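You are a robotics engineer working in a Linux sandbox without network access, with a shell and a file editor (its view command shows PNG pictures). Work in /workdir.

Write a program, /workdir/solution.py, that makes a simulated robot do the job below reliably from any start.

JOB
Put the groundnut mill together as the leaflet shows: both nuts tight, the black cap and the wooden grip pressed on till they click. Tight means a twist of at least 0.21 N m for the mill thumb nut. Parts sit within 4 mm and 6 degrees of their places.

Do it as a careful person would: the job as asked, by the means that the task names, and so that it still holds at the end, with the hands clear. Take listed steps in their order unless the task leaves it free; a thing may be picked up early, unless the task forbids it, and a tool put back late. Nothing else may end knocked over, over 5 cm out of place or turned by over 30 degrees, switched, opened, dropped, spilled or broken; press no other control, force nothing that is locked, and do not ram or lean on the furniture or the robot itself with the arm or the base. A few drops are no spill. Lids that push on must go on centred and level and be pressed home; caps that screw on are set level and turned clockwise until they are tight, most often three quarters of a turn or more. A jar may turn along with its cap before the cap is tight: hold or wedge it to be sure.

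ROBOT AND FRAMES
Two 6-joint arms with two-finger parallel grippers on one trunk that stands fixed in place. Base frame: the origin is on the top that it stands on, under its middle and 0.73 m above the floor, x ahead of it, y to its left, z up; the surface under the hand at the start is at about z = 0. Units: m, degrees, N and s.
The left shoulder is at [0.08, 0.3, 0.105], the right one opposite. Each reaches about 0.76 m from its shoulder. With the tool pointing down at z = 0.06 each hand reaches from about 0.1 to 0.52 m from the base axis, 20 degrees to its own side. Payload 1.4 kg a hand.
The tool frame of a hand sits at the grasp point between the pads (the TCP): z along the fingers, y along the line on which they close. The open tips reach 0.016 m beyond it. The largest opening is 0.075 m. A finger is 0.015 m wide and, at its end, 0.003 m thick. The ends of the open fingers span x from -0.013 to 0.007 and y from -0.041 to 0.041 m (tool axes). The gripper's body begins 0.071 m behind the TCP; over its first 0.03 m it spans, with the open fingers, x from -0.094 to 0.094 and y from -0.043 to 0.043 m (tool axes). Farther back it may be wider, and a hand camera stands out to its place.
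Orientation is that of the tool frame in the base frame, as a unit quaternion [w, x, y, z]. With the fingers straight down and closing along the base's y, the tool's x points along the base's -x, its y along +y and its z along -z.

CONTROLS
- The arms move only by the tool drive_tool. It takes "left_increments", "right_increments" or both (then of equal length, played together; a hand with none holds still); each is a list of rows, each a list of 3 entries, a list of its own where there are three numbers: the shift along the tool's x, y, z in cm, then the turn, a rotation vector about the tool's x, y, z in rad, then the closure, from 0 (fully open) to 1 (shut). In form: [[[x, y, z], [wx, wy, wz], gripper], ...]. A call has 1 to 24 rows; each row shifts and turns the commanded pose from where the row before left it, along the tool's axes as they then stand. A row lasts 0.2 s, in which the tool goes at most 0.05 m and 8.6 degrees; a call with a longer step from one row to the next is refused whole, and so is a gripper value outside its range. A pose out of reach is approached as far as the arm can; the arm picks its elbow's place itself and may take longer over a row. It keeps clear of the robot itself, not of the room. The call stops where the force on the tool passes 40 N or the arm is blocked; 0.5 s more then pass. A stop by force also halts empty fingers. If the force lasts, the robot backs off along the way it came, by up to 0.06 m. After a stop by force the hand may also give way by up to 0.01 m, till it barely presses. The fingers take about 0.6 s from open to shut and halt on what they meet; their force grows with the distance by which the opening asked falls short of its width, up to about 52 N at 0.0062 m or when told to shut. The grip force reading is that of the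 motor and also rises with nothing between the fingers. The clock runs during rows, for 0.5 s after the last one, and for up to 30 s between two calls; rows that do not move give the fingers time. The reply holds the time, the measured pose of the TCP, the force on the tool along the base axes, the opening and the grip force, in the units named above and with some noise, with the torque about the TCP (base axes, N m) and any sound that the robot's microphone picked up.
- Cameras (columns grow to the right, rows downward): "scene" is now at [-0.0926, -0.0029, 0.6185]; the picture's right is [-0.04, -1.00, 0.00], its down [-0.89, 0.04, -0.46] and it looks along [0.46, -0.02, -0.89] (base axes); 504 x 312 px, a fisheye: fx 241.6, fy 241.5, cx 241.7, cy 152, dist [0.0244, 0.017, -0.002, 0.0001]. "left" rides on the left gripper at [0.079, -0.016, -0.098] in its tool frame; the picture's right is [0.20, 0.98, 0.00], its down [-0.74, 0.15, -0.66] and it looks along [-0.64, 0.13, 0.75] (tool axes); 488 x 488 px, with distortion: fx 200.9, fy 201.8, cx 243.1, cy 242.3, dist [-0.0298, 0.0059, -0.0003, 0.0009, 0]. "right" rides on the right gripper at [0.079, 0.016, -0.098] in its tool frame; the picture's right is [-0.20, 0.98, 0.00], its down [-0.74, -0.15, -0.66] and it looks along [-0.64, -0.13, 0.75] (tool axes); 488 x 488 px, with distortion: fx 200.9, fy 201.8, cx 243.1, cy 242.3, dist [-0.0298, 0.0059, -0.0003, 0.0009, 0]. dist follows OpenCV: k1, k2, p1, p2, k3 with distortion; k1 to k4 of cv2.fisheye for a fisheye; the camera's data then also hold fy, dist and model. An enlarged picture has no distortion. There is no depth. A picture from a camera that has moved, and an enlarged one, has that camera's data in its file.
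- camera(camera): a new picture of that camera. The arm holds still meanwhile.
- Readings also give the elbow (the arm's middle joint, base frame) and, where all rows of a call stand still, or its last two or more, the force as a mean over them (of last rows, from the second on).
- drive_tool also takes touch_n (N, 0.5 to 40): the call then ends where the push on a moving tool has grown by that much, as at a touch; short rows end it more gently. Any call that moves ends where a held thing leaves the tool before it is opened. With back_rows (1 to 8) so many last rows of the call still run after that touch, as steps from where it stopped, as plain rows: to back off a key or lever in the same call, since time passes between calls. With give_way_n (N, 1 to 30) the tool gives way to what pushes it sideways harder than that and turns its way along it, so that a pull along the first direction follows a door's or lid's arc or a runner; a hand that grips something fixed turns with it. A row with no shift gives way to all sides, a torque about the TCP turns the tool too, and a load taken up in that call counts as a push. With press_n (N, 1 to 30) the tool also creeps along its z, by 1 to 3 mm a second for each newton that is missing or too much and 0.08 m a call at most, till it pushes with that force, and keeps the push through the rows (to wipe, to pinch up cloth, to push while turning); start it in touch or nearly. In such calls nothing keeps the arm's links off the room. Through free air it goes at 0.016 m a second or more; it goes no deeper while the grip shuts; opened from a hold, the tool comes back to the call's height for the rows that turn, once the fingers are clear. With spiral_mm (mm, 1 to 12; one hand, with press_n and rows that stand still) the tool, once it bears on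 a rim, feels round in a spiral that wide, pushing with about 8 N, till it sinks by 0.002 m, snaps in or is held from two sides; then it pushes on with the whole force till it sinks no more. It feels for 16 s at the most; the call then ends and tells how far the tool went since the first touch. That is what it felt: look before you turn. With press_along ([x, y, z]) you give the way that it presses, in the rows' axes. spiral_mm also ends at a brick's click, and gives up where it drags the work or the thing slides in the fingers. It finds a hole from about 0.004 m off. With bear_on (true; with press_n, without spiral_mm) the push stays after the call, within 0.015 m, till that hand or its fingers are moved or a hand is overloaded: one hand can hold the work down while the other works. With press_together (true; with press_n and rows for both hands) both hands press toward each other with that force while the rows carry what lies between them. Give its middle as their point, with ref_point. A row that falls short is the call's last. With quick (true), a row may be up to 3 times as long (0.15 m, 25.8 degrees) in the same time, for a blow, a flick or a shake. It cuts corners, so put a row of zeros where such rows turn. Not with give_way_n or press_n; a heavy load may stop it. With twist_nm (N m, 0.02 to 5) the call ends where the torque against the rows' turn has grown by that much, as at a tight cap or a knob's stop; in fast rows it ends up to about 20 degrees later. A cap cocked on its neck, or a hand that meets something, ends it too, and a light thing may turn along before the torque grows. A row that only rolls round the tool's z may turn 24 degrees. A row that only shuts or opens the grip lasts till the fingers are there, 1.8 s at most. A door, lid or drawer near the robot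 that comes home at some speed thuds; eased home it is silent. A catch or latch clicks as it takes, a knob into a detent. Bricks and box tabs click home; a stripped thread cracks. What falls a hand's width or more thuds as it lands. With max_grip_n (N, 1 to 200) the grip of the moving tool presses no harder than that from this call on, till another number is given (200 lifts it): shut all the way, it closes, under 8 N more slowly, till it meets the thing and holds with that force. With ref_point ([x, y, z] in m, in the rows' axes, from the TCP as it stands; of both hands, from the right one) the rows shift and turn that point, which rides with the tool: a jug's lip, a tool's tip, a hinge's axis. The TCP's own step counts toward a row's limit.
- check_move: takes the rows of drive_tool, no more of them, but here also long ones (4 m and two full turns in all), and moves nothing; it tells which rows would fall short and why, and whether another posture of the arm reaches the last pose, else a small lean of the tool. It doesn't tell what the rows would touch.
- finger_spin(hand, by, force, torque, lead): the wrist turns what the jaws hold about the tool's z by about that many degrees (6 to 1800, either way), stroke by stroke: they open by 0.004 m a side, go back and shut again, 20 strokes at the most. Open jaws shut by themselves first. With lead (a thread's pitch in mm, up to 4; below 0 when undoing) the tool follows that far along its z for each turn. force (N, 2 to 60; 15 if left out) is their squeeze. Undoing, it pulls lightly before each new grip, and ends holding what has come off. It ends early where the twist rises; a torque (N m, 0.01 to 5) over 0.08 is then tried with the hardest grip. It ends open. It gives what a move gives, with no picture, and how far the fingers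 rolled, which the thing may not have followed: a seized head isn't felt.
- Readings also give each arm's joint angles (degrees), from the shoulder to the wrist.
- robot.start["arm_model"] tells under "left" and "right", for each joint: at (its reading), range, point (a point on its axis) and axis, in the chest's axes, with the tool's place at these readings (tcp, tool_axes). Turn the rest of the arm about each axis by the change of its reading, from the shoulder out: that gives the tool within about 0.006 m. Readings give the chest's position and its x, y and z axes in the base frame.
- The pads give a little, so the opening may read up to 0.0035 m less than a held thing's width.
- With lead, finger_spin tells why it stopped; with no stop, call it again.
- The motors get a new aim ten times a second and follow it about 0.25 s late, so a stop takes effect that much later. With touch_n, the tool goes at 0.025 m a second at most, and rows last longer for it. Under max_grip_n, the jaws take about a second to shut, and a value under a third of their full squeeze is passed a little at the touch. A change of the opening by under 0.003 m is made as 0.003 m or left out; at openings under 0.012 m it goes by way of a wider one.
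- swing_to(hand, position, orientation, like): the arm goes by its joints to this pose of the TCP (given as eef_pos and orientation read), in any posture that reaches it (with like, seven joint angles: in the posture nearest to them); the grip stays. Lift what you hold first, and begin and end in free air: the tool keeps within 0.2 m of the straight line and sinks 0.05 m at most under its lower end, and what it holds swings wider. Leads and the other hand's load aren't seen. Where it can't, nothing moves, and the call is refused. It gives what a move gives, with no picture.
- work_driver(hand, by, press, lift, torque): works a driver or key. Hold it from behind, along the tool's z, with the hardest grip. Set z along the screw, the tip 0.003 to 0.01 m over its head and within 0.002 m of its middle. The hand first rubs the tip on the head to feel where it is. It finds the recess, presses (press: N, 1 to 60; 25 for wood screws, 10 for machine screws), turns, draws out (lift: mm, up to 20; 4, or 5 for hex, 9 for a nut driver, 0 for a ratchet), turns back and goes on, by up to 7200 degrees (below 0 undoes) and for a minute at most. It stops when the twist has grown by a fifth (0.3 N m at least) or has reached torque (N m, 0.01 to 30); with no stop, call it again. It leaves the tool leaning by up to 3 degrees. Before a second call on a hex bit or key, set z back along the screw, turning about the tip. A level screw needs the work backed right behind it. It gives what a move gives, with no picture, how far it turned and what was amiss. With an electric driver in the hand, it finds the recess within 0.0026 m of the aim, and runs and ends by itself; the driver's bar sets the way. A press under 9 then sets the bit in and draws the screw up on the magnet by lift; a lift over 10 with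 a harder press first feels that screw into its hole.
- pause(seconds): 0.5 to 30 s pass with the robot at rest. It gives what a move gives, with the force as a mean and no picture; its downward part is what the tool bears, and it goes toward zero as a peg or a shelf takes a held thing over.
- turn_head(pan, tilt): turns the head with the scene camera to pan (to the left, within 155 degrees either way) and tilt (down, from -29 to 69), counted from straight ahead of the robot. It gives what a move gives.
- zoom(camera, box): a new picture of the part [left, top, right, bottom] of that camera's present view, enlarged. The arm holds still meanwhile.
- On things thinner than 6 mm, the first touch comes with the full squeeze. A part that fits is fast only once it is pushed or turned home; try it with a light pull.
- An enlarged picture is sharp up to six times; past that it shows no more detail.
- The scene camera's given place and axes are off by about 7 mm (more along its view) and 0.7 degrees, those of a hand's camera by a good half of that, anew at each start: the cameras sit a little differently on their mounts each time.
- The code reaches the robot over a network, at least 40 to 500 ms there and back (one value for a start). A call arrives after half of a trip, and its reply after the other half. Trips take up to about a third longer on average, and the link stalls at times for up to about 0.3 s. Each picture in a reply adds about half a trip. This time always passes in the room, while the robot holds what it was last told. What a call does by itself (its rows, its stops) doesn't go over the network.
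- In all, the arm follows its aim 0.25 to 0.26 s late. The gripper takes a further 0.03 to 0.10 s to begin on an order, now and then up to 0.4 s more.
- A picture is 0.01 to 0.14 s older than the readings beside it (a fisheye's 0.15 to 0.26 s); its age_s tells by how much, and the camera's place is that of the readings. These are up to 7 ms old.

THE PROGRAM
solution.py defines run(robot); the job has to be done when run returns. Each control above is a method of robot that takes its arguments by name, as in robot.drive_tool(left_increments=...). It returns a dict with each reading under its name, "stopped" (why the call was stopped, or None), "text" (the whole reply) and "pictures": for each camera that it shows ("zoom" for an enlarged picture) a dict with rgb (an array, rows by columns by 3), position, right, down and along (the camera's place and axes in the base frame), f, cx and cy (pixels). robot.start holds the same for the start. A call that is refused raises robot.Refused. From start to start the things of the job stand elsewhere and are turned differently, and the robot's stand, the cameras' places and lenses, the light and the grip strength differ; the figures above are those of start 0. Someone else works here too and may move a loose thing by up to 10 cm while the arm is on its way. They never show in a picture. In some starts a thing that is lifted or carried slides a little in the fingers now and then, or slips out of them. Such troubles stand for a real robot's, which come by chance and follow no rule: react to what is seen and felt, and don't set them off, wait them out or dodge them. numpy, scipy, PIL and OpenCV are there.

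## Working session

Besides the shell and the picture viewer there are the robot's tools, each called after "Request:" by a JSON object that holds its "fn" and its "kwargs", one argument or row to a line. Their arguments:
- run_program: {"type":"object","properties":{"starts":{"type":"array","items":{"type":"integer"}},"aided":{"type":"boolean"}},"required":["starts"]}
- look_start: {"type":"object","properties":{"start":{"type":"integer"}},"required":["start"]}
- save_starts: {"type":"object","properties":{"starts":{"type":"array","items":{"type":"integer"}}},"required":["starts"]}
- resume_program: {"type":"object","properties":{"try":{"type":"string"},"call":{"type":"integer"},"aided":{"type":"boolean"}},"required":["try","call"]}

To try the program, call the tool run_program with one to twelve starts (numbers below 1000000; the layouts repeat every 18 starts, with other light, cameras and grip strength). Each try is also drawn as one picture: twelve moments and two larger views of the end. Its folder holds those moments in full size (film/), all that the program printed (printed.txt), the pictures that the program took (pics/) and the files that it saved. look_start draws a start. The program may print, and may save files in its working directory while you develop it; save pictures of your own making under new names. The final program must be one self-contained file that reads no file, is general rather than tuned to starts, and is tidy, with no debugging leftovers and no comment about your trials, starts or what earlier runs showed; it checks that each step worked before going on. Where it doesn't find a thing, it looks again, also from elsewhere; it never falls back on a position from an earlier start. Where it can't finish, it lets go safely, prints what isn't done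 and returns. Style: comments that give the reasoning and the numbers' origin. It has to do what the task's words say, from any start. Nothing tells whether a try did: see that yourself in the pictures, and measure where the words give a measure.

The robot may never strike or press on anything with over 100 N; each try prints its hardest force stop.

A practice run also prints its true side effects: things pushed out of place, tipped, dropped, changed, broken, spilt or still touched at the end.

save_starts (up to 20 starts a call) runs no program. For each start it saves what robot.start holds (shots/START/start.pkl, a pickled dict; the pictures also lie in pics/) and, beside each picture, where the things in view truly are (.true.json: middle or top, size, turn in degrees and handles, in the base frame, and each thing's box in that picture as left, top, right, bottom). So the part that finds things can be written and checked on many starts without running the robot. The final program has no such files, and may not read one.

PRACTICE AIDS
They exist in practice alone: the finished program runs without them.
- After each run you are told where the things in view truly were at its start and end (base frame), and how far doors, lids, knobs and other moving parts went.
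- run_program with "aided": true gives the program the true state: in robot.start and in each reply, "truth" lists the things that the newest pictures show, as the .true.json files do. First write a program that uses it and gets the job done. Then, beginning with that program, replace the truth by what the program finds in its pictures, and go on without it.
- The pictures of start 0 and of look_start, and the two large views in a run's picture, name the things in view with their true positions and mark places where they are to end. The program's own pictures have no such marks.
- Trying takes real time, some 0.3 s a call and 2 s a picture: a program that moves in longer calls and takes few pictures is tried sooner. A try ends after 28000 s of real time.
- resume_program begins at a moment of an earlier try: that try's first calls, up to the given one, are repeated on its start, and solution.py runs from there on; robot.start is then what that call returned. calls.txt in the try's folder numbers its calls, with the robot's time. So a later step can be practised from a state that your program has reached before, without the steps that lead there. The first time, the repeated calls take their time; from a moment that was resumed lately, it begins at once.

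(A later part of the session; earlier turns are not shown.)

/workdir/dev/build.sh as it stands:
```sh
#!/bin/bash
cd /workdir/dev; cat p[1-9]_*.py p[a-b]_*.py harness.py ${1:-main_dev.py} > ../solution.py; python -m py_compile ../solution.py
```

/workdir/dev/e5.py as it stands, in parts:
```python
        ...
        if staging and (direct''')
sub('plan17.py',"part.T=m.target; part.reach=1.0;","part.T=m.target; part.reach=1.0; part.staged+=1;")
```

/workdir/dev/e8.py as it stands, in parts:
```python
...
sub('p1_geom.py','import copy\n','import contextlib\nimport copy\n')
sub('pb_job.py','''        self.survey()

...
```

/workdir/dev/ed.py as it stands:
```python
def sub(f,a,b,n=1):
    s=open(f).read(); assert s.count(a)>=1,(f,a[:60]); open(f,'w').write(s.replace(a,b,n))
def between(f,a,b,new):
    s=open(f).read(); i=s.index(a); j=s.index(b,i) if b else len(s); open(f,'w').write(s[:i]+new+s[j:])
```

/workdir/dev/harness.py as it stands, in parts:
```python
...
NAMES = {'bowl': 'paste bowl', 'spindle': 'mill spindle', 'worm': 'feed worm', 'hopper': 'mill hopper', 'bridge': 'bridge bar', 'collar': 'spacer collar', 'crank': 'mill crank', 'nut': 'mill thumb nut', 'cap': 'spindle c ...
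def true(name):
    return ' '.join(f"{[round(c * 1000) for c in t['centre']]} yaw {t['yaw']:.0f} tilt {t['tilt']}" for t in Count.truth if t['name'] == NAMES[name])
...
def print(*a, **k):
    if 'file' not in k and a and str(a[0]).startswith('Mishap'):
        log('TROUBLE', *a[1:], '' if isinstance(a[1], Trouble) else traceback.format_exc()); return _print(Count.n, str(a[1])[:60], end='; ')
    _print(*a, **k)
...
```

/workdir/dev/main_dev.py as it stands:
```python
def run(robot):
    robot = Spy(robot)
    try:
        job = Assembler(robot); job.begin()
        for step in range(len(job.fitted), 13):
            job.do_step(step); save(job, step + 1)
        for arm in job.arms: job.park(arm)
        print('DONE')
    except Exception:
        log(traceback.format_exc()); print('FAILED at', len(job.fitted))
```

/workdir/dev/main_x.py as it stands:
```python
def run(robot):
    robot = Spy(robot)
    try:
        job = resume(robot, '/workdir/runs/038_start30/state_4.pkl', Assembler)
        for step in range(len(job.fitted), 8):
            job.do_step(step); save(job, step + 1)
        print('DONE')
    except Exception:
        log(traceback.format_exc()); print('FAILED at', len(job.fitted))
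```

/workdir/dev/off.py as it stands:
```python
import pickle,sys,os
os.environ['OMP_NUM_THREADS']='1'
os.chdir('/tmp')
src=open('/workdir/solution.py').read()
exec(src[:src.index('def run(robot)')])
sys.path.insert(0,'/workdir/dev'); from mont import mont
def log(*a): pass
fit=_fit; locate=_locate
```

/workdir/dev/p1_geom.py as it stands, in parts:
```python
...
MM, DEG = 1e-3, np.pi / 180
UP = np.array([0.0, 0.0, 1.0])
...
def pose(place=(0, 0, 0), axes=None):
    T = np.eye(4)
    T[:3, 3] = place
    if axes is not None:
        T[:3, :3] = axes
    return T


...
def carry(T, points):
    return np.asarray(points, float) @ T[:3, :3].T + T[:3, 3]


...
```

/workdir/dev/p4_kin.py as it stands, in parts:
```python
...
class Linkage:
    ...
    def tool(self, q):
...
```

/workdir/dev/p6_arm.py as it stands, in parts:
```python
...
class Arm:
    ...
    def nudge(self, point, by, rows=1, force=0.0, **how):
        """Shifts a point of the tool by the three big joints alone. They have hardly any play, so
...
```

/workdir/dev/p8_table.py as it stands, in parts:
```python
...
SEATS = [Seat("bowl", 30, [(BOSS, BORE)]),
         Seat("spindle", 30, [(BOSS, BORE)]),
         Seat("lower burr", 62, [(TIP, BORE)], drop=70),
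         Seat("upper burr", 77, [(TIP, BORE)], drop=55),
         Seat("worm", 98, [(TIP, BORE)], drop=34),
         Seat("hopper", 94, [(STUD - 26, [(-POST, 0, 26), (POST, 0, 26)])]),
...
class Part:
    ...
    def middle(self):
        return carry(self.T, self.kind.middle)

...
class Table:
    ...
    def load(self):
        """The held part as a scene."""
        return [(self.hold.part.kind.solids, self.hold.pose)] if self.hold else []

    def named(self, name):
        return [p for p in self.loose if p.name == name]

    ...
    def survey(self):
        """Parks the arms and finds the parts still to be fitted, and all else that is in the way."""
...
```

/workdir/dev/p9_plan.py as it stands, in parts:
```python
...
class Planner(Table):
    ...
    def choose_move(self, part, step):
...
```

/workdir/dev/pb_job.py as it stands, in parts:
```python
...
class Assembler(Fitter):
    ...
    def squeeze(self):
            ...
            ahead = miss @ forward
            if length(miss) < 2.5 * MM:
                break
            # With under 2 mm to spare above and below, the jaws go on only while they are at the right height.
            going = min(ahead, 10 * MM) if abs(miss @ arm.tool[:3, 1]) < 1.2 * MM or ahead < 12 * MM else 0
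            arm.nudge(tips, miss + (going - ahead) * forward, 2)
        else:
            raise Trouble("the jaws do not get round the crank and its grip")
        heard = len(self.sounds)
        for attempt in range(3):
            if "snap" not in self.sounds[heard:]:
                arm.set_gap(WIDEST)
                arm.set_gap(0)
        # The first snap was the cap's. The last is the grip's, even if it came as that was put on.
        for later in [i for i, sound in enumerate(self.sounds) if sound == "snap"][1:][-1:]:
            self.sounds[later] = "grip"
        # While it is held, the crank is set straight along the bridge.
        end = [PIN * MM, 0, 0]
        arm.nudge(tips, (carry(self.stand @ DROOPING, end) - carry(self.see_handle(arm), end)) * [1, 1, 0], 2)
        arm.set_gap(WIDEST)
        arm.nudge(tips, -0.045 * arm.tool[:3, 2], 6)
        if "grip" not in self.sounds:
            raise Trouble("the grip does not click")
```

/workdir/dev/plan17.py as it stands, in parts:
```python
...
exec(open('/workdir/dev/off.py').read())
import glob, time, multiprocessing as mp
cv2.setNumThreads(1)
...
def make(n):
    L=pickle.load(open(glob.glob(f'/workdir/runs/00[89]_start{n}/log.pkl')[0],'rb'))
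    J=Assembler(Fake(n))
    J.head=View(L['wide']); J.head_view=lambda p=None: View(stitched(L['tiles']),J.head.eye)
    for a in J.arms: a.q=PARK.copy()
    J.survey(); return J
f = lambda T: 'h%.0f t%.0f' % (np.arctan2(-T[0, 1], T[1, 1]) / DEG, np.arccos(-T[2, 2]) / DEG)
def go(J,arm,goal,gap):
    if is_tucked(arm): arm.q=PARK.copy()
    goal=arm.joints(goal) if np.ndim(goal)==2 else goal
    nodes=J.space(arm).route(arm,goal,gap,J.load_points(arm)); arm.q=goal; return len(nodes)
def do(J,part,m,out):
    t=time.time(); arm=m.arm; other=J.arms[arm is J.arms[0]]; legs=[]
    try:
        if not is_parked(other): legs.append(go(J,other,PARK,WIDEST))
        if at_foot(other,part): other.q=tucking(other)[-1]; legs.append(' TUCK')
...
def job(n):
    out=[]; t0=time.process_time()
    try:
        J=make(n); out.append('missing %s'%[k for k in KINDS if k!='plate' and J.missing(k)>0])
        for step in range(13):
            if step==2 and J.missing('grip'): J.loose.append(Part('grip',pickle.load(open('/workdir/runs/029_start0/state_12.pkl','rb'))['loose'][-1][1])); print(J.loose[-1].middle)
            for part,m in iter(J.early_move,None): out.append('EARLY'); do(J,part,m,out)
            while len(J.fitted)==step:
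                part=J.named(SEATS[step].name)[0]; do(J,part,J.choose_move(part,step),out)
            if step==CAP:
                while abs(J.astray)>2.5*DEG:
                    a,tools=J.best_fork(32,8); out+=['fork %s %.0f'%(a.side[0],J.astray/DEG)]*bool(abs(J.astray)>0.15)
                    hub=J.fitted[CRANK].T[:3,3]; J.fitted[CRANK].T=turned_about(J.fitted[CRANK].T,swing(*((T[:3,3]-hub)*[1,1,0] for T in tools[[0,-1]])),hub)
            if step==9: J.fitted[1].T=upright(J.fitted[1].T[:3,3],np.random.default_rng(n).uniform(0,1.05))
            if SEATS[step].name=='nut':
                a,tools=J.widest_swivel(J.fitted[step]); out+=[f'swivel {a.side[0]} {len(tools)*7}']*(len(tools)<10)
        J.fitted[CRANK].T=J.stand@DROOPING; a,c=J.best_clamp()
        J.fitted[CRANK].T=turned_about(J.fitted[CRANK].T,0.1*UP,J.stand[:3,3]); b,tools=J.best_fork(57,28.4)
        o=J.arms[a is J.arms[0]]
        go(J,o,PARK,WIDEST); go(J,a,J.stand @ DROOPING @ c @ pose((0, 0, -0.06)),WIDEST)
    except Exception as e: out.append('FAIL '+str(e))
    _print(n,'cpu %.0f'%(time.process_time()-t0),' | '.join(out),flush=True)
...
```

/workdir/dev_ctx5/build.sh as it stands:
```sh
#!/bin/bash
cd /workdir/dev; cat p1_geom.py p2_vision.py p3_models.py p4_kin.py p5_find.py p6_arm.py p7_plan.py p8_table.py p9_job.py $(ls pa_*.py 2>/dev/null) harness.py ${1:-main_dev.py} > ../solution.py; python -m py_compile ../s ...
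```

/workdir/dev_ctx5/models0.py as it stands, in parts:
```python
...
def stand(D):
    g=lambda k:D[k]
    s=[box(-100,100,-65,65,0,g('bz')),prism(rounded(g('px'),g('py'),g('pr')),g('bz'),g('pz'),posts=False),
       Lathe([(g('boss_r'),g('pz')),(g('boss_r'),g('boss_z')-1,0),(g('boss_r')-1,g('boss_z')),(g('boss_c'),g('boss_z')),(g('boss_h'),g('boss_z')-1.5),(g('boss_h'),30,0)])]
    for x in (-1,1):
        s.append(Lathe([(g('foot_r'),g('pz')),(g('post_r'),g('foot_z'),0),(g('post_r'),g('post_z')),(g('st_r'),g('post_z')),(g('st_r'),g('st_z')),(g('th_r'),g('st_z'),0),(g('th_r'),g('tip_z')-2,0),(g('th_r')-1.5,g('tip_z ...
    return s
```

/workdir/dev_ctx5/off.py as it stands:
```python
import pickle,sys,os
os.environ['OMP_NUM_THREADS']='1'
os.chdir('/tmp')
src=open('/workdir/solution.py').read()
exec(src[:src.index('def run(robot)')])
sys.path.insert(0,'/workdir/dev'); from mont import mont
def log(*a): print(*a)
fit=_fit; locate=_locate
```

```bash
cd /workdir/dev; W=200 ./lg 039_start30 157 300 'drive|sag|learn|travel|get_bear|sight|see_lean' | cut -c1-170 | head -90; python - <<'E'
import pickle,glob,cv2,sys
sys.path.insert(0,'/workdir/dev')
fs=sorted(glob.glob('/workdir/runs/039_start30/f*second_eye*'))
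import numpy as np
ims=[cv2.resize(cv2.imread(f),(400,400)) for f in fs[::max(len(fs)//8,1)][:8]]
while len(ims)<8: ims.append(ims[0]*0)
cv2.imwrite('/tmp/m.png',np.vstack([np.hstack(ims[:4]),np.hstack(ims[4:])]))
E
```

```text
[157] === TAKE worm left merit 0.66 at [ 326.42 -107.52 16.99] head -60 tilt 34 -> head -20 tilt 34 pt [ 0. 0. 22.] twist 0 skew 0 SEAT
[168] see_hold worm sup 0.84 d [-0.69 0.43 -1.05] r [-0.21 -0. 0.14]
[170] see_hold worm sup 0.64 d [-0.86 0.45 -0.33] r [-0.24 1.02 0.17]
[170] OBS worm [ -0.97 0.72 231.8 ] lean [ 0.44 -1.12] yaw -30.2 TRUE [403, 70, 249] yaw 13 tilt 1
[174] second_eye stand sup 0.60 d [0.57 0.09 0. ] r [ 0.07 0.06 -0.02]
[174] see_hold worm sup 0.58 d [-1.07 0.3 -0.22] r [-0.27 0.79 0.18]
[174] PEG [ 6.73 1.42 -0.13] TRUE [408, 71, 124] yaw -71 tilt 2
[174] OBS worm [ -6.94 -1.85 220.96] lean [-0.37 0.58] yaw -30.1 TRUE [404, 70, 238] yaw 13 tilt 1
[178] second_eye stand sup 0.62 d [0.4 0.08 0.05] r [ 0.06 0.05 -0.01]
[178] see_hold worm sup 0.66 d [-1.05 0.21 -0.3 ] r [-0.37 0.35 0.25]
[178] PEG [ 6.76 1.4 -0.1 ] TRUE [408, 71, 124] yaw -71 tilt 2
[178] OBS worm [ 0.56 0.98 220.55] lean [-0.15 -0.26] yaw -30.4 TRUE [412, 73, 238] yaw 13 tilt 1
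[181] second_eye stand sup 0.61 d [0.57 0.09 0.05] r [ 0.07 0.05 -0.02]
[181] see_hold worm sup 0.54 d [-0.91 0.31 -0.31] r [-0.07 1.04 0.05]
[181] PEG [ 6.5 1.34 -0.09] TRUE [408, 71, 124] yaw -71 tilt 2
[181] OBS worm [ 0.29 1.22 209.57] lean [ 2.04 -1.26] yaw -30.4 TRUE [412, 72, 227] yaw 13 tilt 1
[183] see_hold worm sup 0.50 d [-0.9 0.08 -0.51] r [ 0.09 0.3 -0.06]
[183] OBS worm [ 4.52 0.09 130.33] lean [0.49 0.31] yaw -30.4 TRUE [410, 71, 147] yaw 13 tilt 0
[183] LOWERED True -1.7
[187] RISE worm 0.7 sup 0.77 TRUE [405, 70, 115] yaw 7 tilt 0
[187] #### saved 5 cpu 8
[187] === TAKE hopper left merit 0.50 at [224.91 304.21 26.02] head 48 tilt 42 -> head -30 tilt 42 pt [-42. 24.25 40. ] twist 0 skew 0 SEAT
[199] see_hold hopper sup 0.72 d [-0.53 2.05 -0.16] r [-0.62 -0.24 1.89]
[201] see_hold hopper sup 0.70 d [-0.58 2.03 -0.05] r [-0.6 -0.17 1.88]
[201] OBS hopper [ -1.71 1.4 228.05] lean [ 1.08 -1.04] yaw 88.5 TRUE [404, 70, 255] yaw 89 tilt 2
[203] see_hold hopper sup 0.69 d [-0.62 1.89 -0.06] r [-0.67 -0.13 1.93]
[203] OBS hopper [ -0.47 1.55 157.57] lean [-0.07 0.15] yaw 90.3 TRUE [405, 72, 184] yaw 91 tilt 1
[206] see_hold hopper sup 0.70 d [-0.64 1.92 -0.03] r [-0.69 -0.15 1.93]
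[206] OBS hopper [ 0.43 0.14 155.9 ] lean [-0.01 0.32] yaw 90.5 TRUE [406, 70, 182] yaw 91 tilt 1
[208] see_hold hopper sup 0.69 d [-0.66 2.03 0.05] r [-0.65 -0.2 1.94]
[208] OBS hopper [ 0.79 0.02 150.28] lean [ 0.44 -0.51] yaw 90.9 TRUE [406, 70, 177] yaw 91 tilt 1
[210] see_hold hopper sup 0.69 d [-0.64 1.99 0.01] r [-0.54 -0.22 1.87]
[210] OBS hopper [ 0.29 0.16 149.87] lean [ 0.36 -0.76] yaw 90.8 TRUE [406, 70, 176] yaw 91 tilt 1
[212] see_hold hopper sup 0.69 d [-0.7 2.01 0.08] r [-0.54 -0.24 1.82]
[212] OBS hopper [ 1.4 -1.18 152.49] lean [ 0.13 -0.46] yaw 91.0 TRUE [407, 69, 179] yaw 91 tilt 1
[216] see_hold hopper sup 0.69 d [-0.49 2. -0.06] r [-0.53 -0.31 2.01]
[216] OBS hopper [ -0.35 0.91 155.25] lean [-0.06 0.18] yaw 88.8 TRUE [405, 71, 182] yaw 89 tilt 1
[221] see_hold hopper sup 0.69 d [-0.61 1.9 -0.08] r [-0.63 -0.28 1.94]
[221] OBS hopper [ 0.86 0.65 156.5 ] lean [0.14 0.04] yaw 90.8 TRUE [407, 71, 183] yaw 91 tilt 0
[225] see_hold hopper sup 0.69 d [-0.62 1.99 -0.05] r [-0.67 -0.34 1.97]
[225] OBS hopper [ 0.77 1.88 154.57] lean [-0.47 -0.29] yaw 89.5 TRUE [406, 72, 181] yaw 90 tilt 1
[227] see_hold hopper sup 0.69 d [-0.53 2.02 0.02] r [-0.7 -0.32 2.08]
[227] OBS hopper [ 0.29 1.87 146.98] lean [ 0.39 -1.02] yaw 89.0 TRUE [406, 71, 173] yaw 90 tilt 1
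[229] see_hold hopper sup 0.66 d [-0.53 1.86 0.02] r [-0.78 -0.4 2.2 ]
[229] OBS hopper [-1.79 -1.33 94.73] lean [-0.08 -0.62] yaw 90.4 TRUE [405, 70, 121] yaw 90 tilt 0
[229] LOWERED True -1.3
[234] RISE hopper -0.2 sup 0.81 TRUE [405, 69, 120] yaw 90 tilt 0
[234] #### saved 6 cpu 16
[234] === TAKE bridge left merit 0.39 at [233.42 87.02 6.99] head -63 tilt 28 -> head -54 tilt 28 pt [0. 0. 8.] twist 0 skew 0 [ 290. -160.]
[244] see_hold bridge sup 0.16 d [-0.82 1.78 0.44] r [-2.82 -2.82 -1.6 ]
[244] see_hold bridge sup 0.74 d [ 0.02 0.34 -0.14] r [ 2.64 -0.35 3.55]
[244] see_hold bridge sup 0.74 d [ 0.02 0.34 -0.14] r [ 2.64 -0.35 3.55]
[244] see_hold bridge sup 0.37 d [-2.74 1.15 -3.1 ] r [ 0.24 -3.7 4.15]
[246] see_hold bridge sup 0.69 d [ 0.03 0.34 -0.1 ] r [ 2.57 -0.33 3.52]
[250] === TAKE bridge left merit 0.08 at [ 290. -160. 7.] head -30 tilt 43 -> head -90 tilt 43 pt [-28. 0. 8.] twist 15 skew 0 SEAT
[257] reconsider bridge sup 0.55 d [-3.42 2.73 0.58] r [ 0.1 0.03 -1.66]
[257] reconsider bridge sup 0.55 d [-0. 0. 0.] r [-0. -0. -0.]
[261] see_hold bridge sup 0.65 d [-0.14 0.36 -0.34] r [ 0.71 0.03 -0.11]
[263] see_hold bridge sup 0.62 d [-0.14 0.36 -0.16] r [ 0.59 0.11 -0.11]
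[263] OBS bridge [ 1.29 2.11 233.1 ] lean [-0.7 -1.17] yaw -73.7 TRUE [406, 71, 240] yaw 107 tilt 1
[269] second_eye stand sup 0.64 d [ 0.89 0.14 -0.12] r [ 0.06 0.07 -0.04]
[269] see_hold bridge sup 0.66 d [-0.7 0.36 0.62] r [ 0.63 -0.09 0.16]
[269] PEG [ 1.14 -0.05 -0.06] TRUE [406, 70, 124] yaw -70 tilt 0
[269] OBS bridge [ 1.19 -0.91 222.03] lean [-1.2 0.68] yaw -75.9 TRUE [407, 69, 229] yaw 105 tilt 1
[275] second_eye stand sup 0.64 d [ 0.7 0.13 -0.08] r [ 0.05 0.06 -0.03]
[275] see_hold bridge sup 0.67 d [-0.7 0.35 0.62] r [ 0.75 -0.08 0.02]
[275] PEG [ 1.26 -0.08 -0.05] TRUE [406, 70, 124] yaw -70 tilt 0
[275] OBS bridge [ 3.45 0.78 220.2 ] lean [-0.43 -0.09] yaw -75.2 TRUE [410, 71, 227] yaw 105 tilt 0
[280] second_eye stand sup 0.64 d [ 0.84 0.14 -0.13] r [ 0.06 0.07 -0.04]
[280] see_hold bridge sup 0.67 d [-0.66 0.41 0.74] r [0.59 0.01 0.09]
[280] PEG [ 1.31 -0.08 -0.04] TRUE [406, 70, 124] yaw -70 tilt 0
[280] OBS bridge [ 1.15 -0.1 220. ] lean [-0.55 -0.3 ] yaw -75.4 TRUE [407, 70, 227] yaw 105 tilt 1
[283] second_eye stand sup 0.64 d [ 0.97 0.14 -0.15] r [ 0.06 0.07 -0.04]
[283] see_hold bridge sup 0.65 d [-0.7 0.32 0.79] r [0.52 0.03 0.27]
[283] PEG [ 1.26 -0.13 -0.03] TRUE [406, 70, 124] yaw -70 tilt 0
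[283] OBS bridge [ 0.55 0.16 211.53] lean [ 0.4 -0.89] yaw -75.5 TRUE [407, 70, 218] yaw 105 tilt 1
[284] see_hold bridge sup 0.61 d [-0.12 0.24 -0.26] r [ 0.85 0.05 -0.04]
[284] OBS bridge [ 1.29 1.11 211.66] lean [ 0.87 -0.81] yaw -75.6 TRUE [407, 70, 218] yaw 105 tilt 1
[286] see_hold bridge sup 0.61 d [ 0.27 0.13 -0.87] r [ 0.79 0.11 -0.28]
[286] OBS bridge [ -0.75 -0.17 182.02] lean [0.44 0.04] yaw -90.1 TRUE [405, 69, 189] yaw 90 tilt 0
[288] see_hold bridge sup 0.62 d [ 0.18 0.11 -0.68] r [ 0.86 0.09 -0.21]
[288] OBS bridge [ -1.45 -0.47 173.59] lean [ 1.91 -0.18] yaw -90.4 TRUE [404, 69, 180] yaw 90 tilt 2
[290] see_hold bridge sup 0.69 d [ 0.2 -0.02 -0.96] r [ 0.72 -0.04 0.13]
[290] OBS bridge [ -0.33 0.51 147.29] lean [0.06 0.27] yaw -90.3 TRUE [405, 69, 154] yaw 90 tilt 0
[290] LOWERED True -0.7
[295] RISE bridge -0.0 sup 0.77 TRUE [405, 69, 153] yaw 90 tilt 0
[295] #### saved 7 cpu 35
[295] === TAKE nut right merit 1.30 at [ 615.18 -207.17 9.49] head 10 tilt 34 -> head 60 tilt 34 pt [ 0. 0. 13.] twist 0 skew 0 [230. 50.]
[299] reconsider nut sup 0.50 d [-0.04 -0.01 0.03] r [-0.14 0.31 -0.02]
[299] reconsider nut sup 0.19 d [-4.61 5.17 0.02] r [-0.23 -0.03 -0.07]
```

View /tmp/m.png

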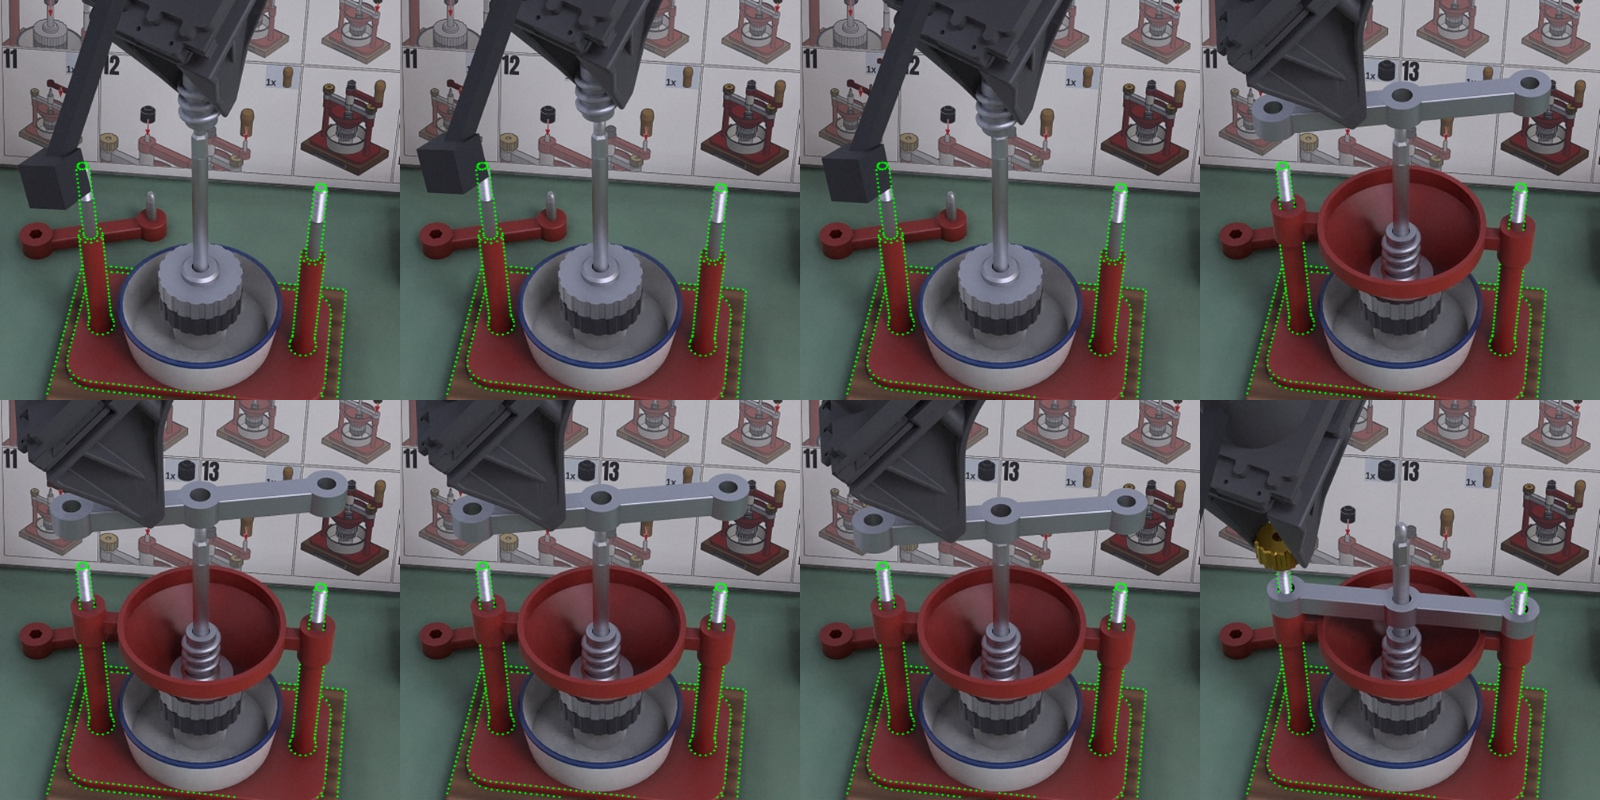

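```bash
cd /workdir/dev; sed -i 's#038_start30/state_4#038_start29/state_12#; s#len(job.fitted), 8)#len(job.fitted), 13)#' main_x.py; sed -i "s#        for step in range(len(job.fitted), 13):#        job.left_edge = min(job.left_edge, job.stand[1, 3] + 0.337)\n&#" main_x.py; ./build.sh main_x.py
```

```text
(no output)
```

Request:
{"fn": "resume_program", "kwargs": {
  "try": "038_start29",
  "call": 628,
  "aided": true
}}

```text
start 29: the program ran to its end; ended at 1504 s after 136 calls; force stops 0; side effects: none; picture: runs/040_start29/film.png
truly, at the start (base frame, m): paste bowl middle [0.411, 0.241, 0.017], turned -88.0 degrees; mill spindle middle [0.448, -0.272, 0.1], turned -87.0 degrees; lower burr middle [0.181, -0.175, 0.008], turned 170.0 degrees; upper burr middle [0.244, -0.279, 0.011], turned -8.0 degrees; feed worm middle [0.298, -0.104, 0.017], turned -23.0 degrees; mill hopper middle [0.186, 0.196, 0.026], turned -3.0 degrees; bridge bar middle [0.144, 0.039, 0.007], turned -115.0 degrees; spacer collar middle [0.299, 0.037, 0.015], turned -134.0 degrees; mill crank middle [0.527, 0.059, 0.021], turned -102.0 degrees; mill thumb nut middle [0.469, -0.146, 0.01], turned -159.0 degrees; mill thumb nut middle [0.371, -0.267, 0.01], turned -88.0 degrees; spindle cap middle [0.547, -0.059, 0.01], turned 8.0 degrees; crank grip middle [0.238, -0.024, 0.014], turned -19.0 degrees; spindle holder middle [0.448, -0.272, 0.023], turned -87.0 degrees; square pan support middle [0.32, -0.435, 0.023], turned -90.0 degrees; little burner cap middle [0.475, -0.385, 0.008], turned -90.0 degrees
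truly, at the end (base frame, m): paste bowl middle [0.405, 0.02, 0.047], turned -96.0 degrees; mill spindle middle [0.405, 0.019, 0.124], turned -89.0 degrees; lower burr middle [0.406, 0.02, 0.07], turned -173.0 degrees; upper burr middle [0.406, 0.02, 0.088], turned 10.0 degrees; feed worm middle [0.405, 0.02, 0.115], turned 3.0 degrees; mill hopper middle [0.405, 0.02, 0.12], turned -90.0 degrees; bridge bar middle [0.406, 0.019, 0.153], turned -90.0 degrees; spacer collar middle [0.406, 0.019, 0.175], turned -102.0 degrees; mill crank middle [0.406, -0.028, 0.208], turned -90.0 degrees; mill thumb nut middle [0.405, 0.092, 0.169], turned -165.0 degrees; mill thumb nut middle [0.405, -0.052, 0.169], turned -71.0 degrees; spindle cap middle [0.406, 0.017, 0.216], turned -28.0 degrees; crank grip middle [0.406, -0.077, 0.227], turned -136.0 degrees; mill stand middle [0.405, 0.02, 0.089], turned -90.0 degrees; spindle holder middle [0.448, -0.272, 0.023], turned -87.0 degrees; leaflet middle [0.686, -0.008, 0.133], turned -92.0 degrees
DONE
```

```bash
cd /workdir/dev; W=220 ./lg 040_start29 628 800 'sag|learn|get_bear|sight|see_lean|see_handle|second_eye' | grep -vE "drive . [0-9]+ +\[[^]]*\] F \[[^]]*\] M \[[^]]*\] o [0-9.]+ g [0-9]+ *$" | cut -c1-200 | head -90
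```

```text
[629] travel right q [44. 76. 46. 83. -0. 3.] t 1.0
[631] HANDLE [-29.32 -93.62 63.33] [ 1.35 2.96 36.18] [433, -19, 209] yaw -53 tilt 3
[631] FORK left 11 astray 36 head -60 tilt 54
[632] travel right q [ 1. 130. 74. 41. -2. -2.] t 2.7
[634] travel left q [-39. 66. 44. 56. -16. 12.] t 4.2
[652] drive l 12 {'touch_n': 20} [399.8 -79.9 234. ] F [ 6 -5 4] M [ 0.06 0.05 -0.07] o 9.9 g 0 
[657] HANDLE [-7.44 1.82 4.13] [-1.52 2.49 7.32] [409, -28, 209] yaw -86 tilt 3
[660] HANDLE [-5.44 1.96 1.99] [-2.53 2.57 4.92] [407, -28, 209] yaw -89 tilt 3
[664] travel left q [-41. 81. 52. 85. 2. -2.] t 3.0
[666] HANDLE [-94.39 -69.01 98.95] [1.02 2.42 0.19] [407, -28, 209] yaw -89 tilt 3
[666] === TAKE grip right merit 0.75 at [240.77 -36.63 13.38] head 160 tilt 29 -> head -21 tilt 58 pt [ 0. 0. 20.] twist 0 skew 0 SEAT
[668] travel left q [ -1. 130. 75. 40. 0. 1.] t 5.8
[671] travel right q [ 79. 76. 96. 70. -25. -78.] t 6.8
[675] drive r 5 {'touch_n': 25} [228.9 -12.8 24.2] F [1 0 1] M [-0.04 -0.01 -0.03] o 39.8 g 0 
[688] see_hold grip sup 0.31 d [-1.2 0.71 0.59] r [-0.3 -1.13 0.46]
[688] see_hold grip sup 0.75 d [-7.89 0.1 9.39] r [ 0.43 -25.73 -0.28]
[688] see_hold grip sup 0.75 d [-7.89 0.1 9.4 ] r [ 0.43 -25.73 -0.28]
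[688] see_hold grip sup 0.75 d [-7.89 0.1 9.4 ] r [ 0.43 -25.73 -0.28]
[690] travel right q [34. 75. 39. 89. -1. 5.] t 10.7
[691] see_hold grip sup 0.74 d [-0.43 -0.08 0.5 ] r [ 0.59 -0.62 -0.37]
[691] OBS grip [ -0.44 -93.6 248.54] lean [-1.03 -0.07] yaw 29.1 TRUE [408, -73, 276] yaw -140 tilt 1
[697] see_hold grip sup 0.68 d [-0.8 -0.23 1.3 ] r [ 0.58 -0.02 -0.36]
[697] see_peg crank sup 0.59 d [ 1.17 0.19 -0.26] r [-0.08 0.25 0.22]
[697] see_peg crank sup 0.59 d [ 1.19 0.18 -0.28] r [-0.09 0.22 0.21]
[697] PEG [ 1.67 -1.53 -3.53] TRUE [406, 19, 124] yaw -90 tilt 1
[697] OBS grip [ -0.24 -92.54 237.14] lean [0.45 0.38] yaw 29.3 TRUE [410, -74, 262] yaw -140 tilt 2
[702] see_hold grip sup 0.70 d [-0.74 -0.22 0.84] r [ 0.58 0.5 -0.37]
[702] see_peg crank sup 0.59 d [ 1.2 0.17 -0.27] r [-0.1 0.45 0.16]
[702] see_peg crank sup 0.59 d [ 1.11 0.18 -0.2 ] r [-0.07 0.42 0.21]
[702] PEG [ 1.72 -1.54 -3.49] TRUE [406, 19, 124] yaw -90 tilt 1
[702] OBS grip [ -0.79 -94.26 234.11] lean [0.56 0.82] yaw 29.9 TRUE [409, -76, 259] yaw -139 tilt 2
[705] see_hold grip sup 0.73 d [-0.91 -0.24 1.14] r [ 0.6 -0.15 -0.38]
[705] see_peg crank sup 0.58 d [ 1.36 0.24 -0.44] r [-0.16 0.49 0.34]
[705] see_peg crank sup 0.58 d [ 1.36 0.23 -0.44] r [-0.17 0.49 0.33]
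[705] PEG [ 2.21 -1.43 -3.56] TRUE [406, 19, 124] yaw -90 tilt 1
[705] OBS grip [ 0.23 -93.36 226.58] lean [0.83 1.02] yaw 29.9 TRUE [411, -74, 251] yaw -139 tilt 3
[706] drive r 6 {'touch_n': 12} [391.8 -74.5 243.4] F [5 4 5] M [-0.02 0.03 0.04] o 26.0 g 58 
[707] see_hold grip sup 0.80 d [-0.03 0.06 0.36] r [ 0.4 -0.07 -0.25]
[707] OBS grip [ -1.82 -95.3 202.52] lean [ 0.71 -0.4 ] yaw 29.8 TRUE [408, -75, 230] yaw -139 tilt 2
[707] LOWERED True -4.0
[710] travel right q [44. 75. 45. 85. -1. 3.] t 2.3
[712] HANDLE [ 16.68 -69.99 36.57] [0.97 3.28 0.38] [407, -28, 209] yaw -90 tilt 3
[713] travel right q [44. 77. 47. 83. -0. 3.] t 1.3
[714] RISE grip 0.5 sup 0.79 TRUE [407, -76, 230] yaw -136 tilt 3
[715] travel right q [44. 77. 46. 84. 1. 3.] t 1.1
[717] HANDLE [ 13.33 -71.39 37.85] [0.76 3.24 0.31] [407, -28, 209] yaw -90 tilt 3
[720] travel right q [ 4. 109. 146. -50. 67. -83.] t 6.9
[722] HANDLE [ 1.32 0.29 73.51] [0.16 4.26 1.27] [407, -28, 209] yaw -90 tilt 3
[728] HANDLE [ 2.1 -1.74 47.68] [0.28 5.01 4.15] [407, -28, 209] yaw -90 tilt 3
[732] HANDLE [-0.01 1.73 38.38] [0.36 3.18 0.41] [407, -28, 209] yaw -90 tilt 3
[735] HANDLE [ 0.56 2.21 39.1 ] [0.33 3.16 0.31] [407, -28, 209] yaw -90 tilt 3
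[738] HANDLE [ 1.04 0.18 38.01] [0.39 3. 0.33] [407, -28, 209] yaw -90 tilt 3
[741] HANDLE [ 2.34 1.73 28.12] [0.48 2.93 0.53] [407, -28, 209] yaw -90 tilt 3
[744] HANDLE [ 0.44 -2.01 27.68] [0.54 2.96 0.57] [407, -28, 209] yaw -89 tilt 3
[747] HANDLE [ 0.38 -0.95 27.5 ] [0.57 2.91 0.6 ] [407, -28, 209] yaw -89 tilt 3
[750] HANDLE [-1.49 0.99 19.59] [0.13 3.57 0.6 ] [407, -28, 209] yaw -89 tilt 3
[753] HANDLE [ 1.63 -0.23 10.1 ] [0.17 3.47 0.79] [407, -28, 209] yaw -89 tilt 3
[754] drive r 1 [385.5 -84.4 234.9] F [-3 -1 -1] M [ 0.01 -0.08 -0.04] o 70.6 g 57 heard: snap, pop
[756] HANDLE [ 1.43 -0.72 10.46] [-0.2 3.75 0.95] [407, -28, 208] yaw -89 tilt 3
[758] drive r 1 [383.9 -83.7 234.8] F [ 5 1 -1] M [-0.01 -0.03 0.01] o 75.0 g 0 heard: snap
[762] travel right q [46. 85. 58. 81. -1. 4.] t 9.3
[764] HANDLE [-16.07 -76.89 55.42] [0.81 4.22 1. ] [406, -28, 208] yaw -90 tilt 4
[764] #### saved 13 cpu 82
```

```bash
cd /workdir; ls runs/040_start29/film; python -c "
import json;d=json.load(open('shots/0/pics/000_scene.true.json'));print(json.dumps(d)[:2500])"
```

```text
00_0s.png
01_55s.png
02_108s.png
03_158s.png
04_232s.png
05_345s.png
06_539s.png
07_753s.png
08_931s.png
09_1093s.png
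10_1348s.png
11_1504s.png
{"time_s": 0.0, "things": [{"name": "paste bowl", "centre": [0.405, 0.283, 0.017], "size": [0.112, 0.109, 0.034], "yaw": -98.0, "tilt": 0, "foot_top_z": [0.0, 0.034], "box": [130, 91, 165, 124]}, {"name": "mill spindle", "centre": [0.418, -0.19, 0.1], "size": [0.01, 0.01, 0.187], "yaw": -92.0, "tilt": 0, "foot_top_z": [0.006, 0.193], "box": [288, 55, 303, 93]}, {"name": "lower burr", "centre": [0.153, -0.037, 0.008], "size": [0.056, 0.056, 0.015], "yaw": 146.0, "tilt": 0, "foot_top_z": [0.0, 0.015], "box": [239, 164, 260, 185]}, {"name": "upper burr", "centre": [0.243, -0.178, 0.011], "size": [0.056, 0.056, 0.021], "yaw": -37.0, "tilt": 0, "foot_top_z": [0.0, 0.021], "box": [286, 135, 305, 153]}, {"name": "feed worm", "centre": [0.384, -0.265, 0.017], "size": [0.025, 0.025, 0.034], "yaw": 147.0, "tilt": 0, "foot_top_z": [0.0, 0.034], "box": [310, 98, 318, 110]}, {"name": "mill hopper", "centre": [0.219, 0.271, 0.026], "size": [0.166, 0.106, 0.052], "yaw": -176.0, "tilt": 0, "foot_top_z": [0.0, 0.052], "box": [123, 127, 159, 183]}, {"name": "bridge bar", "centre": [0.127, 0.089, 0.007], "size": [0.168, 0.024, 0.014], "yaw": 143.0, "tilt": 0, "foot_top_z": [0.0, 0.014], "box": [182, 162, 225, 213]}, {"name": "spacer collar", "centre": [0.243, -0.285, 0.015], "size": [0.022, 0.022, 0.03], "yaw": 36.0, "tilt": 0, "foot_top_z": [0.0, 0.03], "box": [324, 135, 334, 147]}, {"name": "mill crank", "centre": [0.477, 0.083, 0.021], "size": [0.118, 0.024, 0.041], "yaw": 99.0, "tilt": 0, "foot_top_z": [0.0, 0.041], "box": [191, 83, 225, 95]}, {"name": "mill thumb nut", "centre": [0.346, -0.145, 0.01], "size": [0.03, 0.03, 0.019], "yaw": -18.0, "tilt": 0, "foot_top_z": [0.0, 0.019], "box": [275, 110, 286, 120]}, {"name": "mill thumb nut", "centre": [0.45, -0.318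, 0.01], "size": [0.03, 0.03, 0.019], "yaw": 32.0, "tilt": 0, "foot_top_z": [0.0, 0.019], "box": [319, 86, 329, 95]}, {"name": "spindle cap", "centre": [0.256, -0.098, 0.01], "size": [0.022, 0.022, 0.02], "yaw": -14.0, "tilt": 0, "foot_top_z": [0.0, 0.02], "box": [264, 137, 273, 146]}, {"name": "crank grip", "centre": [0.603, -0.266, 0.014], "size": [0.029, 0.029, 0.056], "yaw": -25.0, "tilt": 87, "foot_top_z": [-0.002, 0.029], "box": [299, 54, 306, 68]}, {"name": "little burner cap", "centre": [0.425, -0.385, 0.008], "size": [0.056, 0.056, 0.015], "yaw": -90.0, "tilt": 0, "foot_top_z": [0.0, 0.015], "box": [335, 89, 351, 104]}, {"name": "spindle holder", "centre": [0.418, -0.19, 0.023], "size": [0.08, 0.07, 0.045
```

View /workdir/runs/040_start29/film.png

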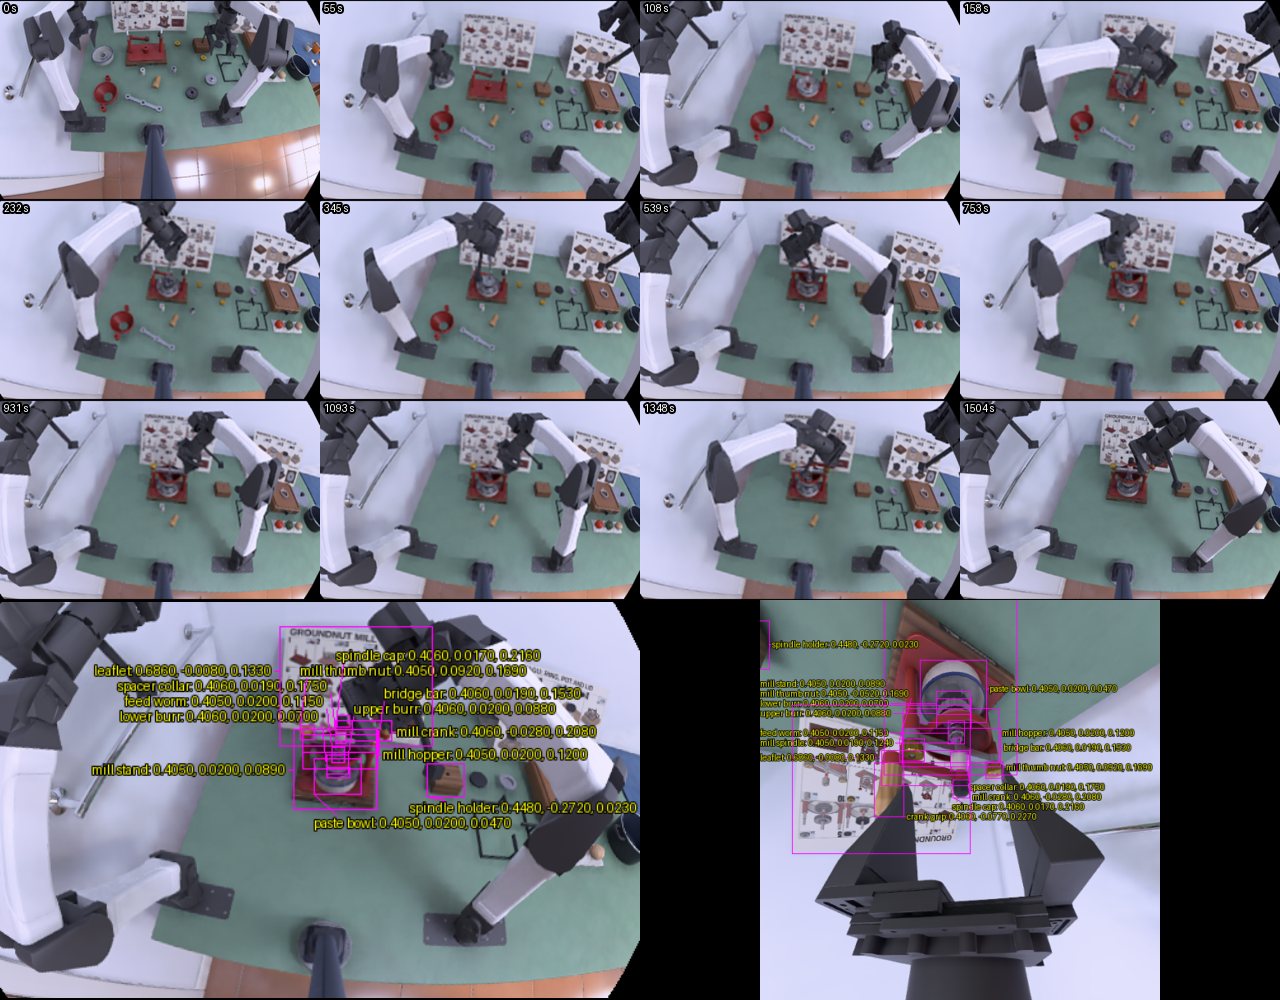

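```bash
cd /workdir/dev; cat > e9.py <<'E'
from ed import *
sub('pb_job.py','''        heard = len(self.sounds)
''','''        arm.nudge(tips, 2 * MM * UP)  # the crank has play upwards, but none downwards
        heard = len(self.sounds)
''')
sub('pb_job.py','''        arm.nudge(tips, -0.045 * arm.tool[:3, 2], 6)
''','''        arm.nudge(tips, -1.5 * MM * UP)
        arm.nudge(tips, -0.045 * arm.tool[:3, 2], 6)
''')
sub('plan17.py','''    J.survey(); return J''','''    J.survey()
    if os.environ.get('SEED'):
        rng=np.random.default_rng([n,int(os.environ['SEED'])])
        tr=json.load(open(f'/workdir/shots/{n}/pics/000_scene.true.json'))['things']
        c=[t['centre'] for t in tr if t['name']=='mill stand'][0]
        by=pose(np.r_[np.array(c[:2])-J.stand[:2,3]+rng.normal(0,0.003,2),0])
        J.stand,J.head.eye,J.clutter=by@J.stand,by@J.head.eye,carry(by,J.clutter); J.left_edge+=by[1,3]; J.fixtures=cKDTree(J.clutter)
        for p in J.loose: p.T=by@p.T
        for a in J.arms: a.offsets=rng.normal(0,[.3,.3,.3,2,2,3])*DEG; a.drift=rng.normal(0,0.003,3)
    return J''')
sub('plan17.py','import glob, time,','import json, glob, time,')
sub('plan17.py','''                part=J.named(SEATS[step].name)[0]; do(J,part,J.choose_move(part,step),out)
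''','''                part=J.named(SEATS[step].name)[0]
                try: m=J.choose_move(part,step)
                except Trouble:
                    out.append('DARING'); tries+=1
                    if tries>2: raise
                    continue
                do(J,part,m,out)
''')
sub('plan17.py','''        for step in range(13):
''','''        for step in range(13):
            J.daring=0.0; tries=0
''')
E
python e9.py; ./build.sh; time SEED=1 python plan17.py 2>&1 | cut -c1-330
```

```text
0 cpu 8 FAIL list index out of range
1 cpu 8 FAIL list index out of range
2 cpu 8 FAIL list index out of range
3 cpu 9 FAIL list index out of range
4 cpu 8 FAIL list index out of range
6 cpu 8 FAIL list index out of range
7 cpu 8 FAIL list index out of range
8 cpu 8 FAIL list index out of range
9 cpu 8 FAIL list index out of range
11 cpu 8 FAIL list index out of range
12 cpu 8 FAIL list index out of range
13 cpu 9 FAIL list index out of range
10 cpu 54 missing [] | upper b:r> 1.33 | bridge:l> 0.55 | bridge:l 0.32 | crank:l 0.74 | fork l -93 | fork l -16 | grip:l h0 t82 skew20 0.40
15 cpu 8 FAIL list index out of range
16 cpu 38 missing [] | worm:r> 1.04 TUCK | hopper:l> 0.93 | bridge:l> 0.71 | nut:r> 1.34 | crank:l skew14 0.62 | fork l 64 | grip:l h0 t90 0.71
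17 cpu 9 FAIL list index out of range
14 cpu 278 missing [] | lower b:r> 1.21 TUCK | hopper:l> 1.10 | DARING | bridge:r> 0.22 | bridge:l -0.01 | crank:l skew14 0.54 | fork l -100 | fork l -17 | DARING | DARING | grip:r h50 t58 0.20
real	6m11.122s
user	7m55.867s
sys	0m8.094s
```

```bash
cd /workdir/dev; python - <<'E'
import json,pickle
for n in range(18):
    try:
        tr=json.load(open(f'/workdir/shots/{n}/pics/000_scene.true.json'))['things']
        print(n,[ (t['name'],t['centre']) for t in tr if 'stand' in t['name'] or 'holder' in t['name']])
    except Exception as e: print(n,e)
E
```

```text
0 [('spindle holder', [0.418, -0.19, 0.023])]
1 [('spindle holder', [0.461, -0.197, 0.023])]
2 [('spindle holder', [0.471, -0.21, 0.023])]
3 []
4 [('spindle holder', [0.471, -0.175, 0.023])]
5 [Errno 2] No such file or directory: '/workdir/shots/5/pics/000_scene.true.json'
6 []
7 []
8 []
9 [('spindle holder', [0.383, -0.245, 0.023])]
10 [('mill stand', [0.405, 0.27, 0.089])]
11 [('spindle holder', [0.448, -0.272, 0.023])]
12 []
13 []
14 [('mill stand', [0.405, 0.27, 0.089])]
15 [('spindle holder', [0.453, -0.172, 0.023])]
16 [('mill stand', [0.405, 0.27, 0.089])]
17 []
```

```bash
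cd /workdir/dev; cat > e10.py <<'E'
from ed import *
sub('plan17.py','''        c=[t['centre'] for t in tr if t['name']=='mill stand'][0]
        by=pose(np.r_[np.array(c[:2])-J.stand[:2,3]+rng.normal(0,0.003,2),0])
''','''        ds=[np.array(t['centre'][:2])-p.middle[:2] for t in tr for p in J.loose if NAMES.get(p.name)==t['name'] and p.name!='nut']
        by=pose(np.r_[np.median(ds,0)+rng.normal(0,0.003,2),0])
''')
E
python e10.py; (SEED=1 python plan17.py 0 1 2 3 4 6 7 8 9 11 12 13 15 17; SEED=2 python plan17.py) > /tmp/plan.txt 2>&1 &
sleep 575; cut -c1-330 /tmp/plan.txt
```

```text
1 cpu 30 missing [] | nut:r> 1.26 | crank:l 0.82 | grip:r h0 t90 0.72
[ 0.61 -0.26  0.01]
0 cpu 53 missing ['grip'] | collar:r> 0.89 | crank:l 0.62 | fork r -112 | fork l -31 | grip:r h161 t50 skew20 0.11
2 cpu 38 missing [] | crank:l 0.79 | fork l 46 | grip:r> skew20 0.55 | grip:r h20 t66 0.78
3 cpu 31 missing [] | bridge:r 0.30 | crank:l skew14 0.47 | fork r -85 | grip:r h20 t106 0.58
4 cpu 30 missing [] | crank:l skew14 0.47 | cap:l 0.81 TUCK | fork r -93 | grip:r h20 t106 0.57
6 cpu 27 missing [] | crank:r 0.76 | fork r -58 | grip:l h-160 t66 0.64
7 cpu 26 missing [] | nut:r> 1.37 | crank:l 0.73 | fork l 68 | grip:r h-0 t82 0.74
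8 cpu 33 missing [] | EARLY | worm:l> 0.98 | hopper:r> 1.02 | bridge:r> 0.88 | crank:l skew14 0.68 | fork l 49 | grip:r h-80 t66 0.49
9 cpu 32 missing [] | nut:r> 1.22 | crank:l 0.85 | fork r 22 | grip:r h0 t82 0.74
11 cpu 31 missing [] | bridge:r> 0.93 | crank:l skew14 0.66 | fork l 39 | grip:r h19 t58 0.85
12 cpu 26 missing [] | nut:r> 1.34 | crank:l 0.80 | fork l 44 | grip:r h21 t58 0.82
13 cpu 32 missing [] | collar:r> 0.91 | crank:l skew14 0.67 | fork l 22 | grip:l h-0 t98 0.67
15 cpu 30 missing [] | nut:r> 1.37 | crank:l skew28 0.32 | fork r -108 | fork l -16 | grip:r h-0 t74 0.74
17 cpu 28 missing [] | nut:r> 1.37 | crank:l 0.82 | fork l 22 | grip:r h-1 t74 0.75
1 cpu 32 missing [] | nut:r> 1.26 | crank:l 0.82 | grip:r h0 t90 0.72
[ 0.61 -0.26  0.01]
0 cpu 40 missing ['grip'] | crank:l 0.62 | fork r -112 | fork l -31 | grip:r h-89 t50 skew20 0.27
2 cpu 37 missing [] | swivel l 63 | crank:l 0.79 | fork l 46 | grip:r> skew20 0.69 | grip:r h0 t82 0.73
3 cpu 31 missing [] | bridge:r> 0.90 | crank:l skew14 0.42 | fork r -85 | grip:r h20 t106 0.57
6 cpu 25 missing [] | crank:r 0.75 | fork r -58 | grip:r h20 t74 skew20 0.57
4 cpu 30 missing [] | crank:l skew14 0.45 | cap:l 0.81 TUCK | fork r -93 | grip:r h20 t106 0.58
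7 cpu 25 missing [] | nut:r> 1.37 | crank:l 0.74 | fork l 68 | grip:r h-0 t82 0.73
8 cpu 32 missing [] | EARLY | worm:l> 0.99 | bridge:r> 0.92 | crank:l skew14 0.68 | fork l 49 | grip:r h-80 t66 0.49
9 cpu 26 missing [] | crank:l 0.85 | fork r 22 | grip:r h20 t82 0.75
10 cpu 38 missing [] | upper b:r> 1.20 | DARING | DARING | bridge:l> 0.28 | bridge:l 0.10 | crank:l 0.70 | fork l -93 | fork l -16 | grip:l h0 t90 0.44
11 cpu 27 missing [] | bridge:r> 0.93 | crank:l skew28 0.39 | fork l 39 | grip:r h19 t58 0.84
12 cpu 30 missing [] | hopper:l 0.35 | nut:r> 1.33 | collar:r> 0.87 | crank:l 0.81 | fork l 44 | grip:r h21 t58 0.82
13 cpu 49 missing [] | collar:r> 0.86 | crank:l skew14 0.66 | fork l 22 | grip:l h-0 t98 0.61
15 cpu 33 missing [] | nut:r> 1.37 | crank:l skew28 0.19 | fork r -108 | fork l -16 | grip:r h-0 t74 0.74
14 cpu 63 missing [] | lower b:r> skew0 0.31 TUCK | hopper:l> 1.18 | bridge:r> 0.49 | bridge:l 0.25 | crank:l skew14 0.58 | fork l -100 | fork l -17 | grip:r> skew20 0.01 | grip:l h-0 t58 0.82
17 cpu 29 missing [] | nut:r> 1.37 | crank:l 0.81 | fork l 22 | grip:r h-1 t74 0.76
16 cpu 38 missing [] | worm:r> 0.94 TUCK | hopper:l> 1.24 | bridge:l> 0.57 | bridge:l 0.35 | nut:r> 1.33 TUCK | crank:l skew14 0.62 | fork l 64 | grip:l h0 t90 0.72
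```

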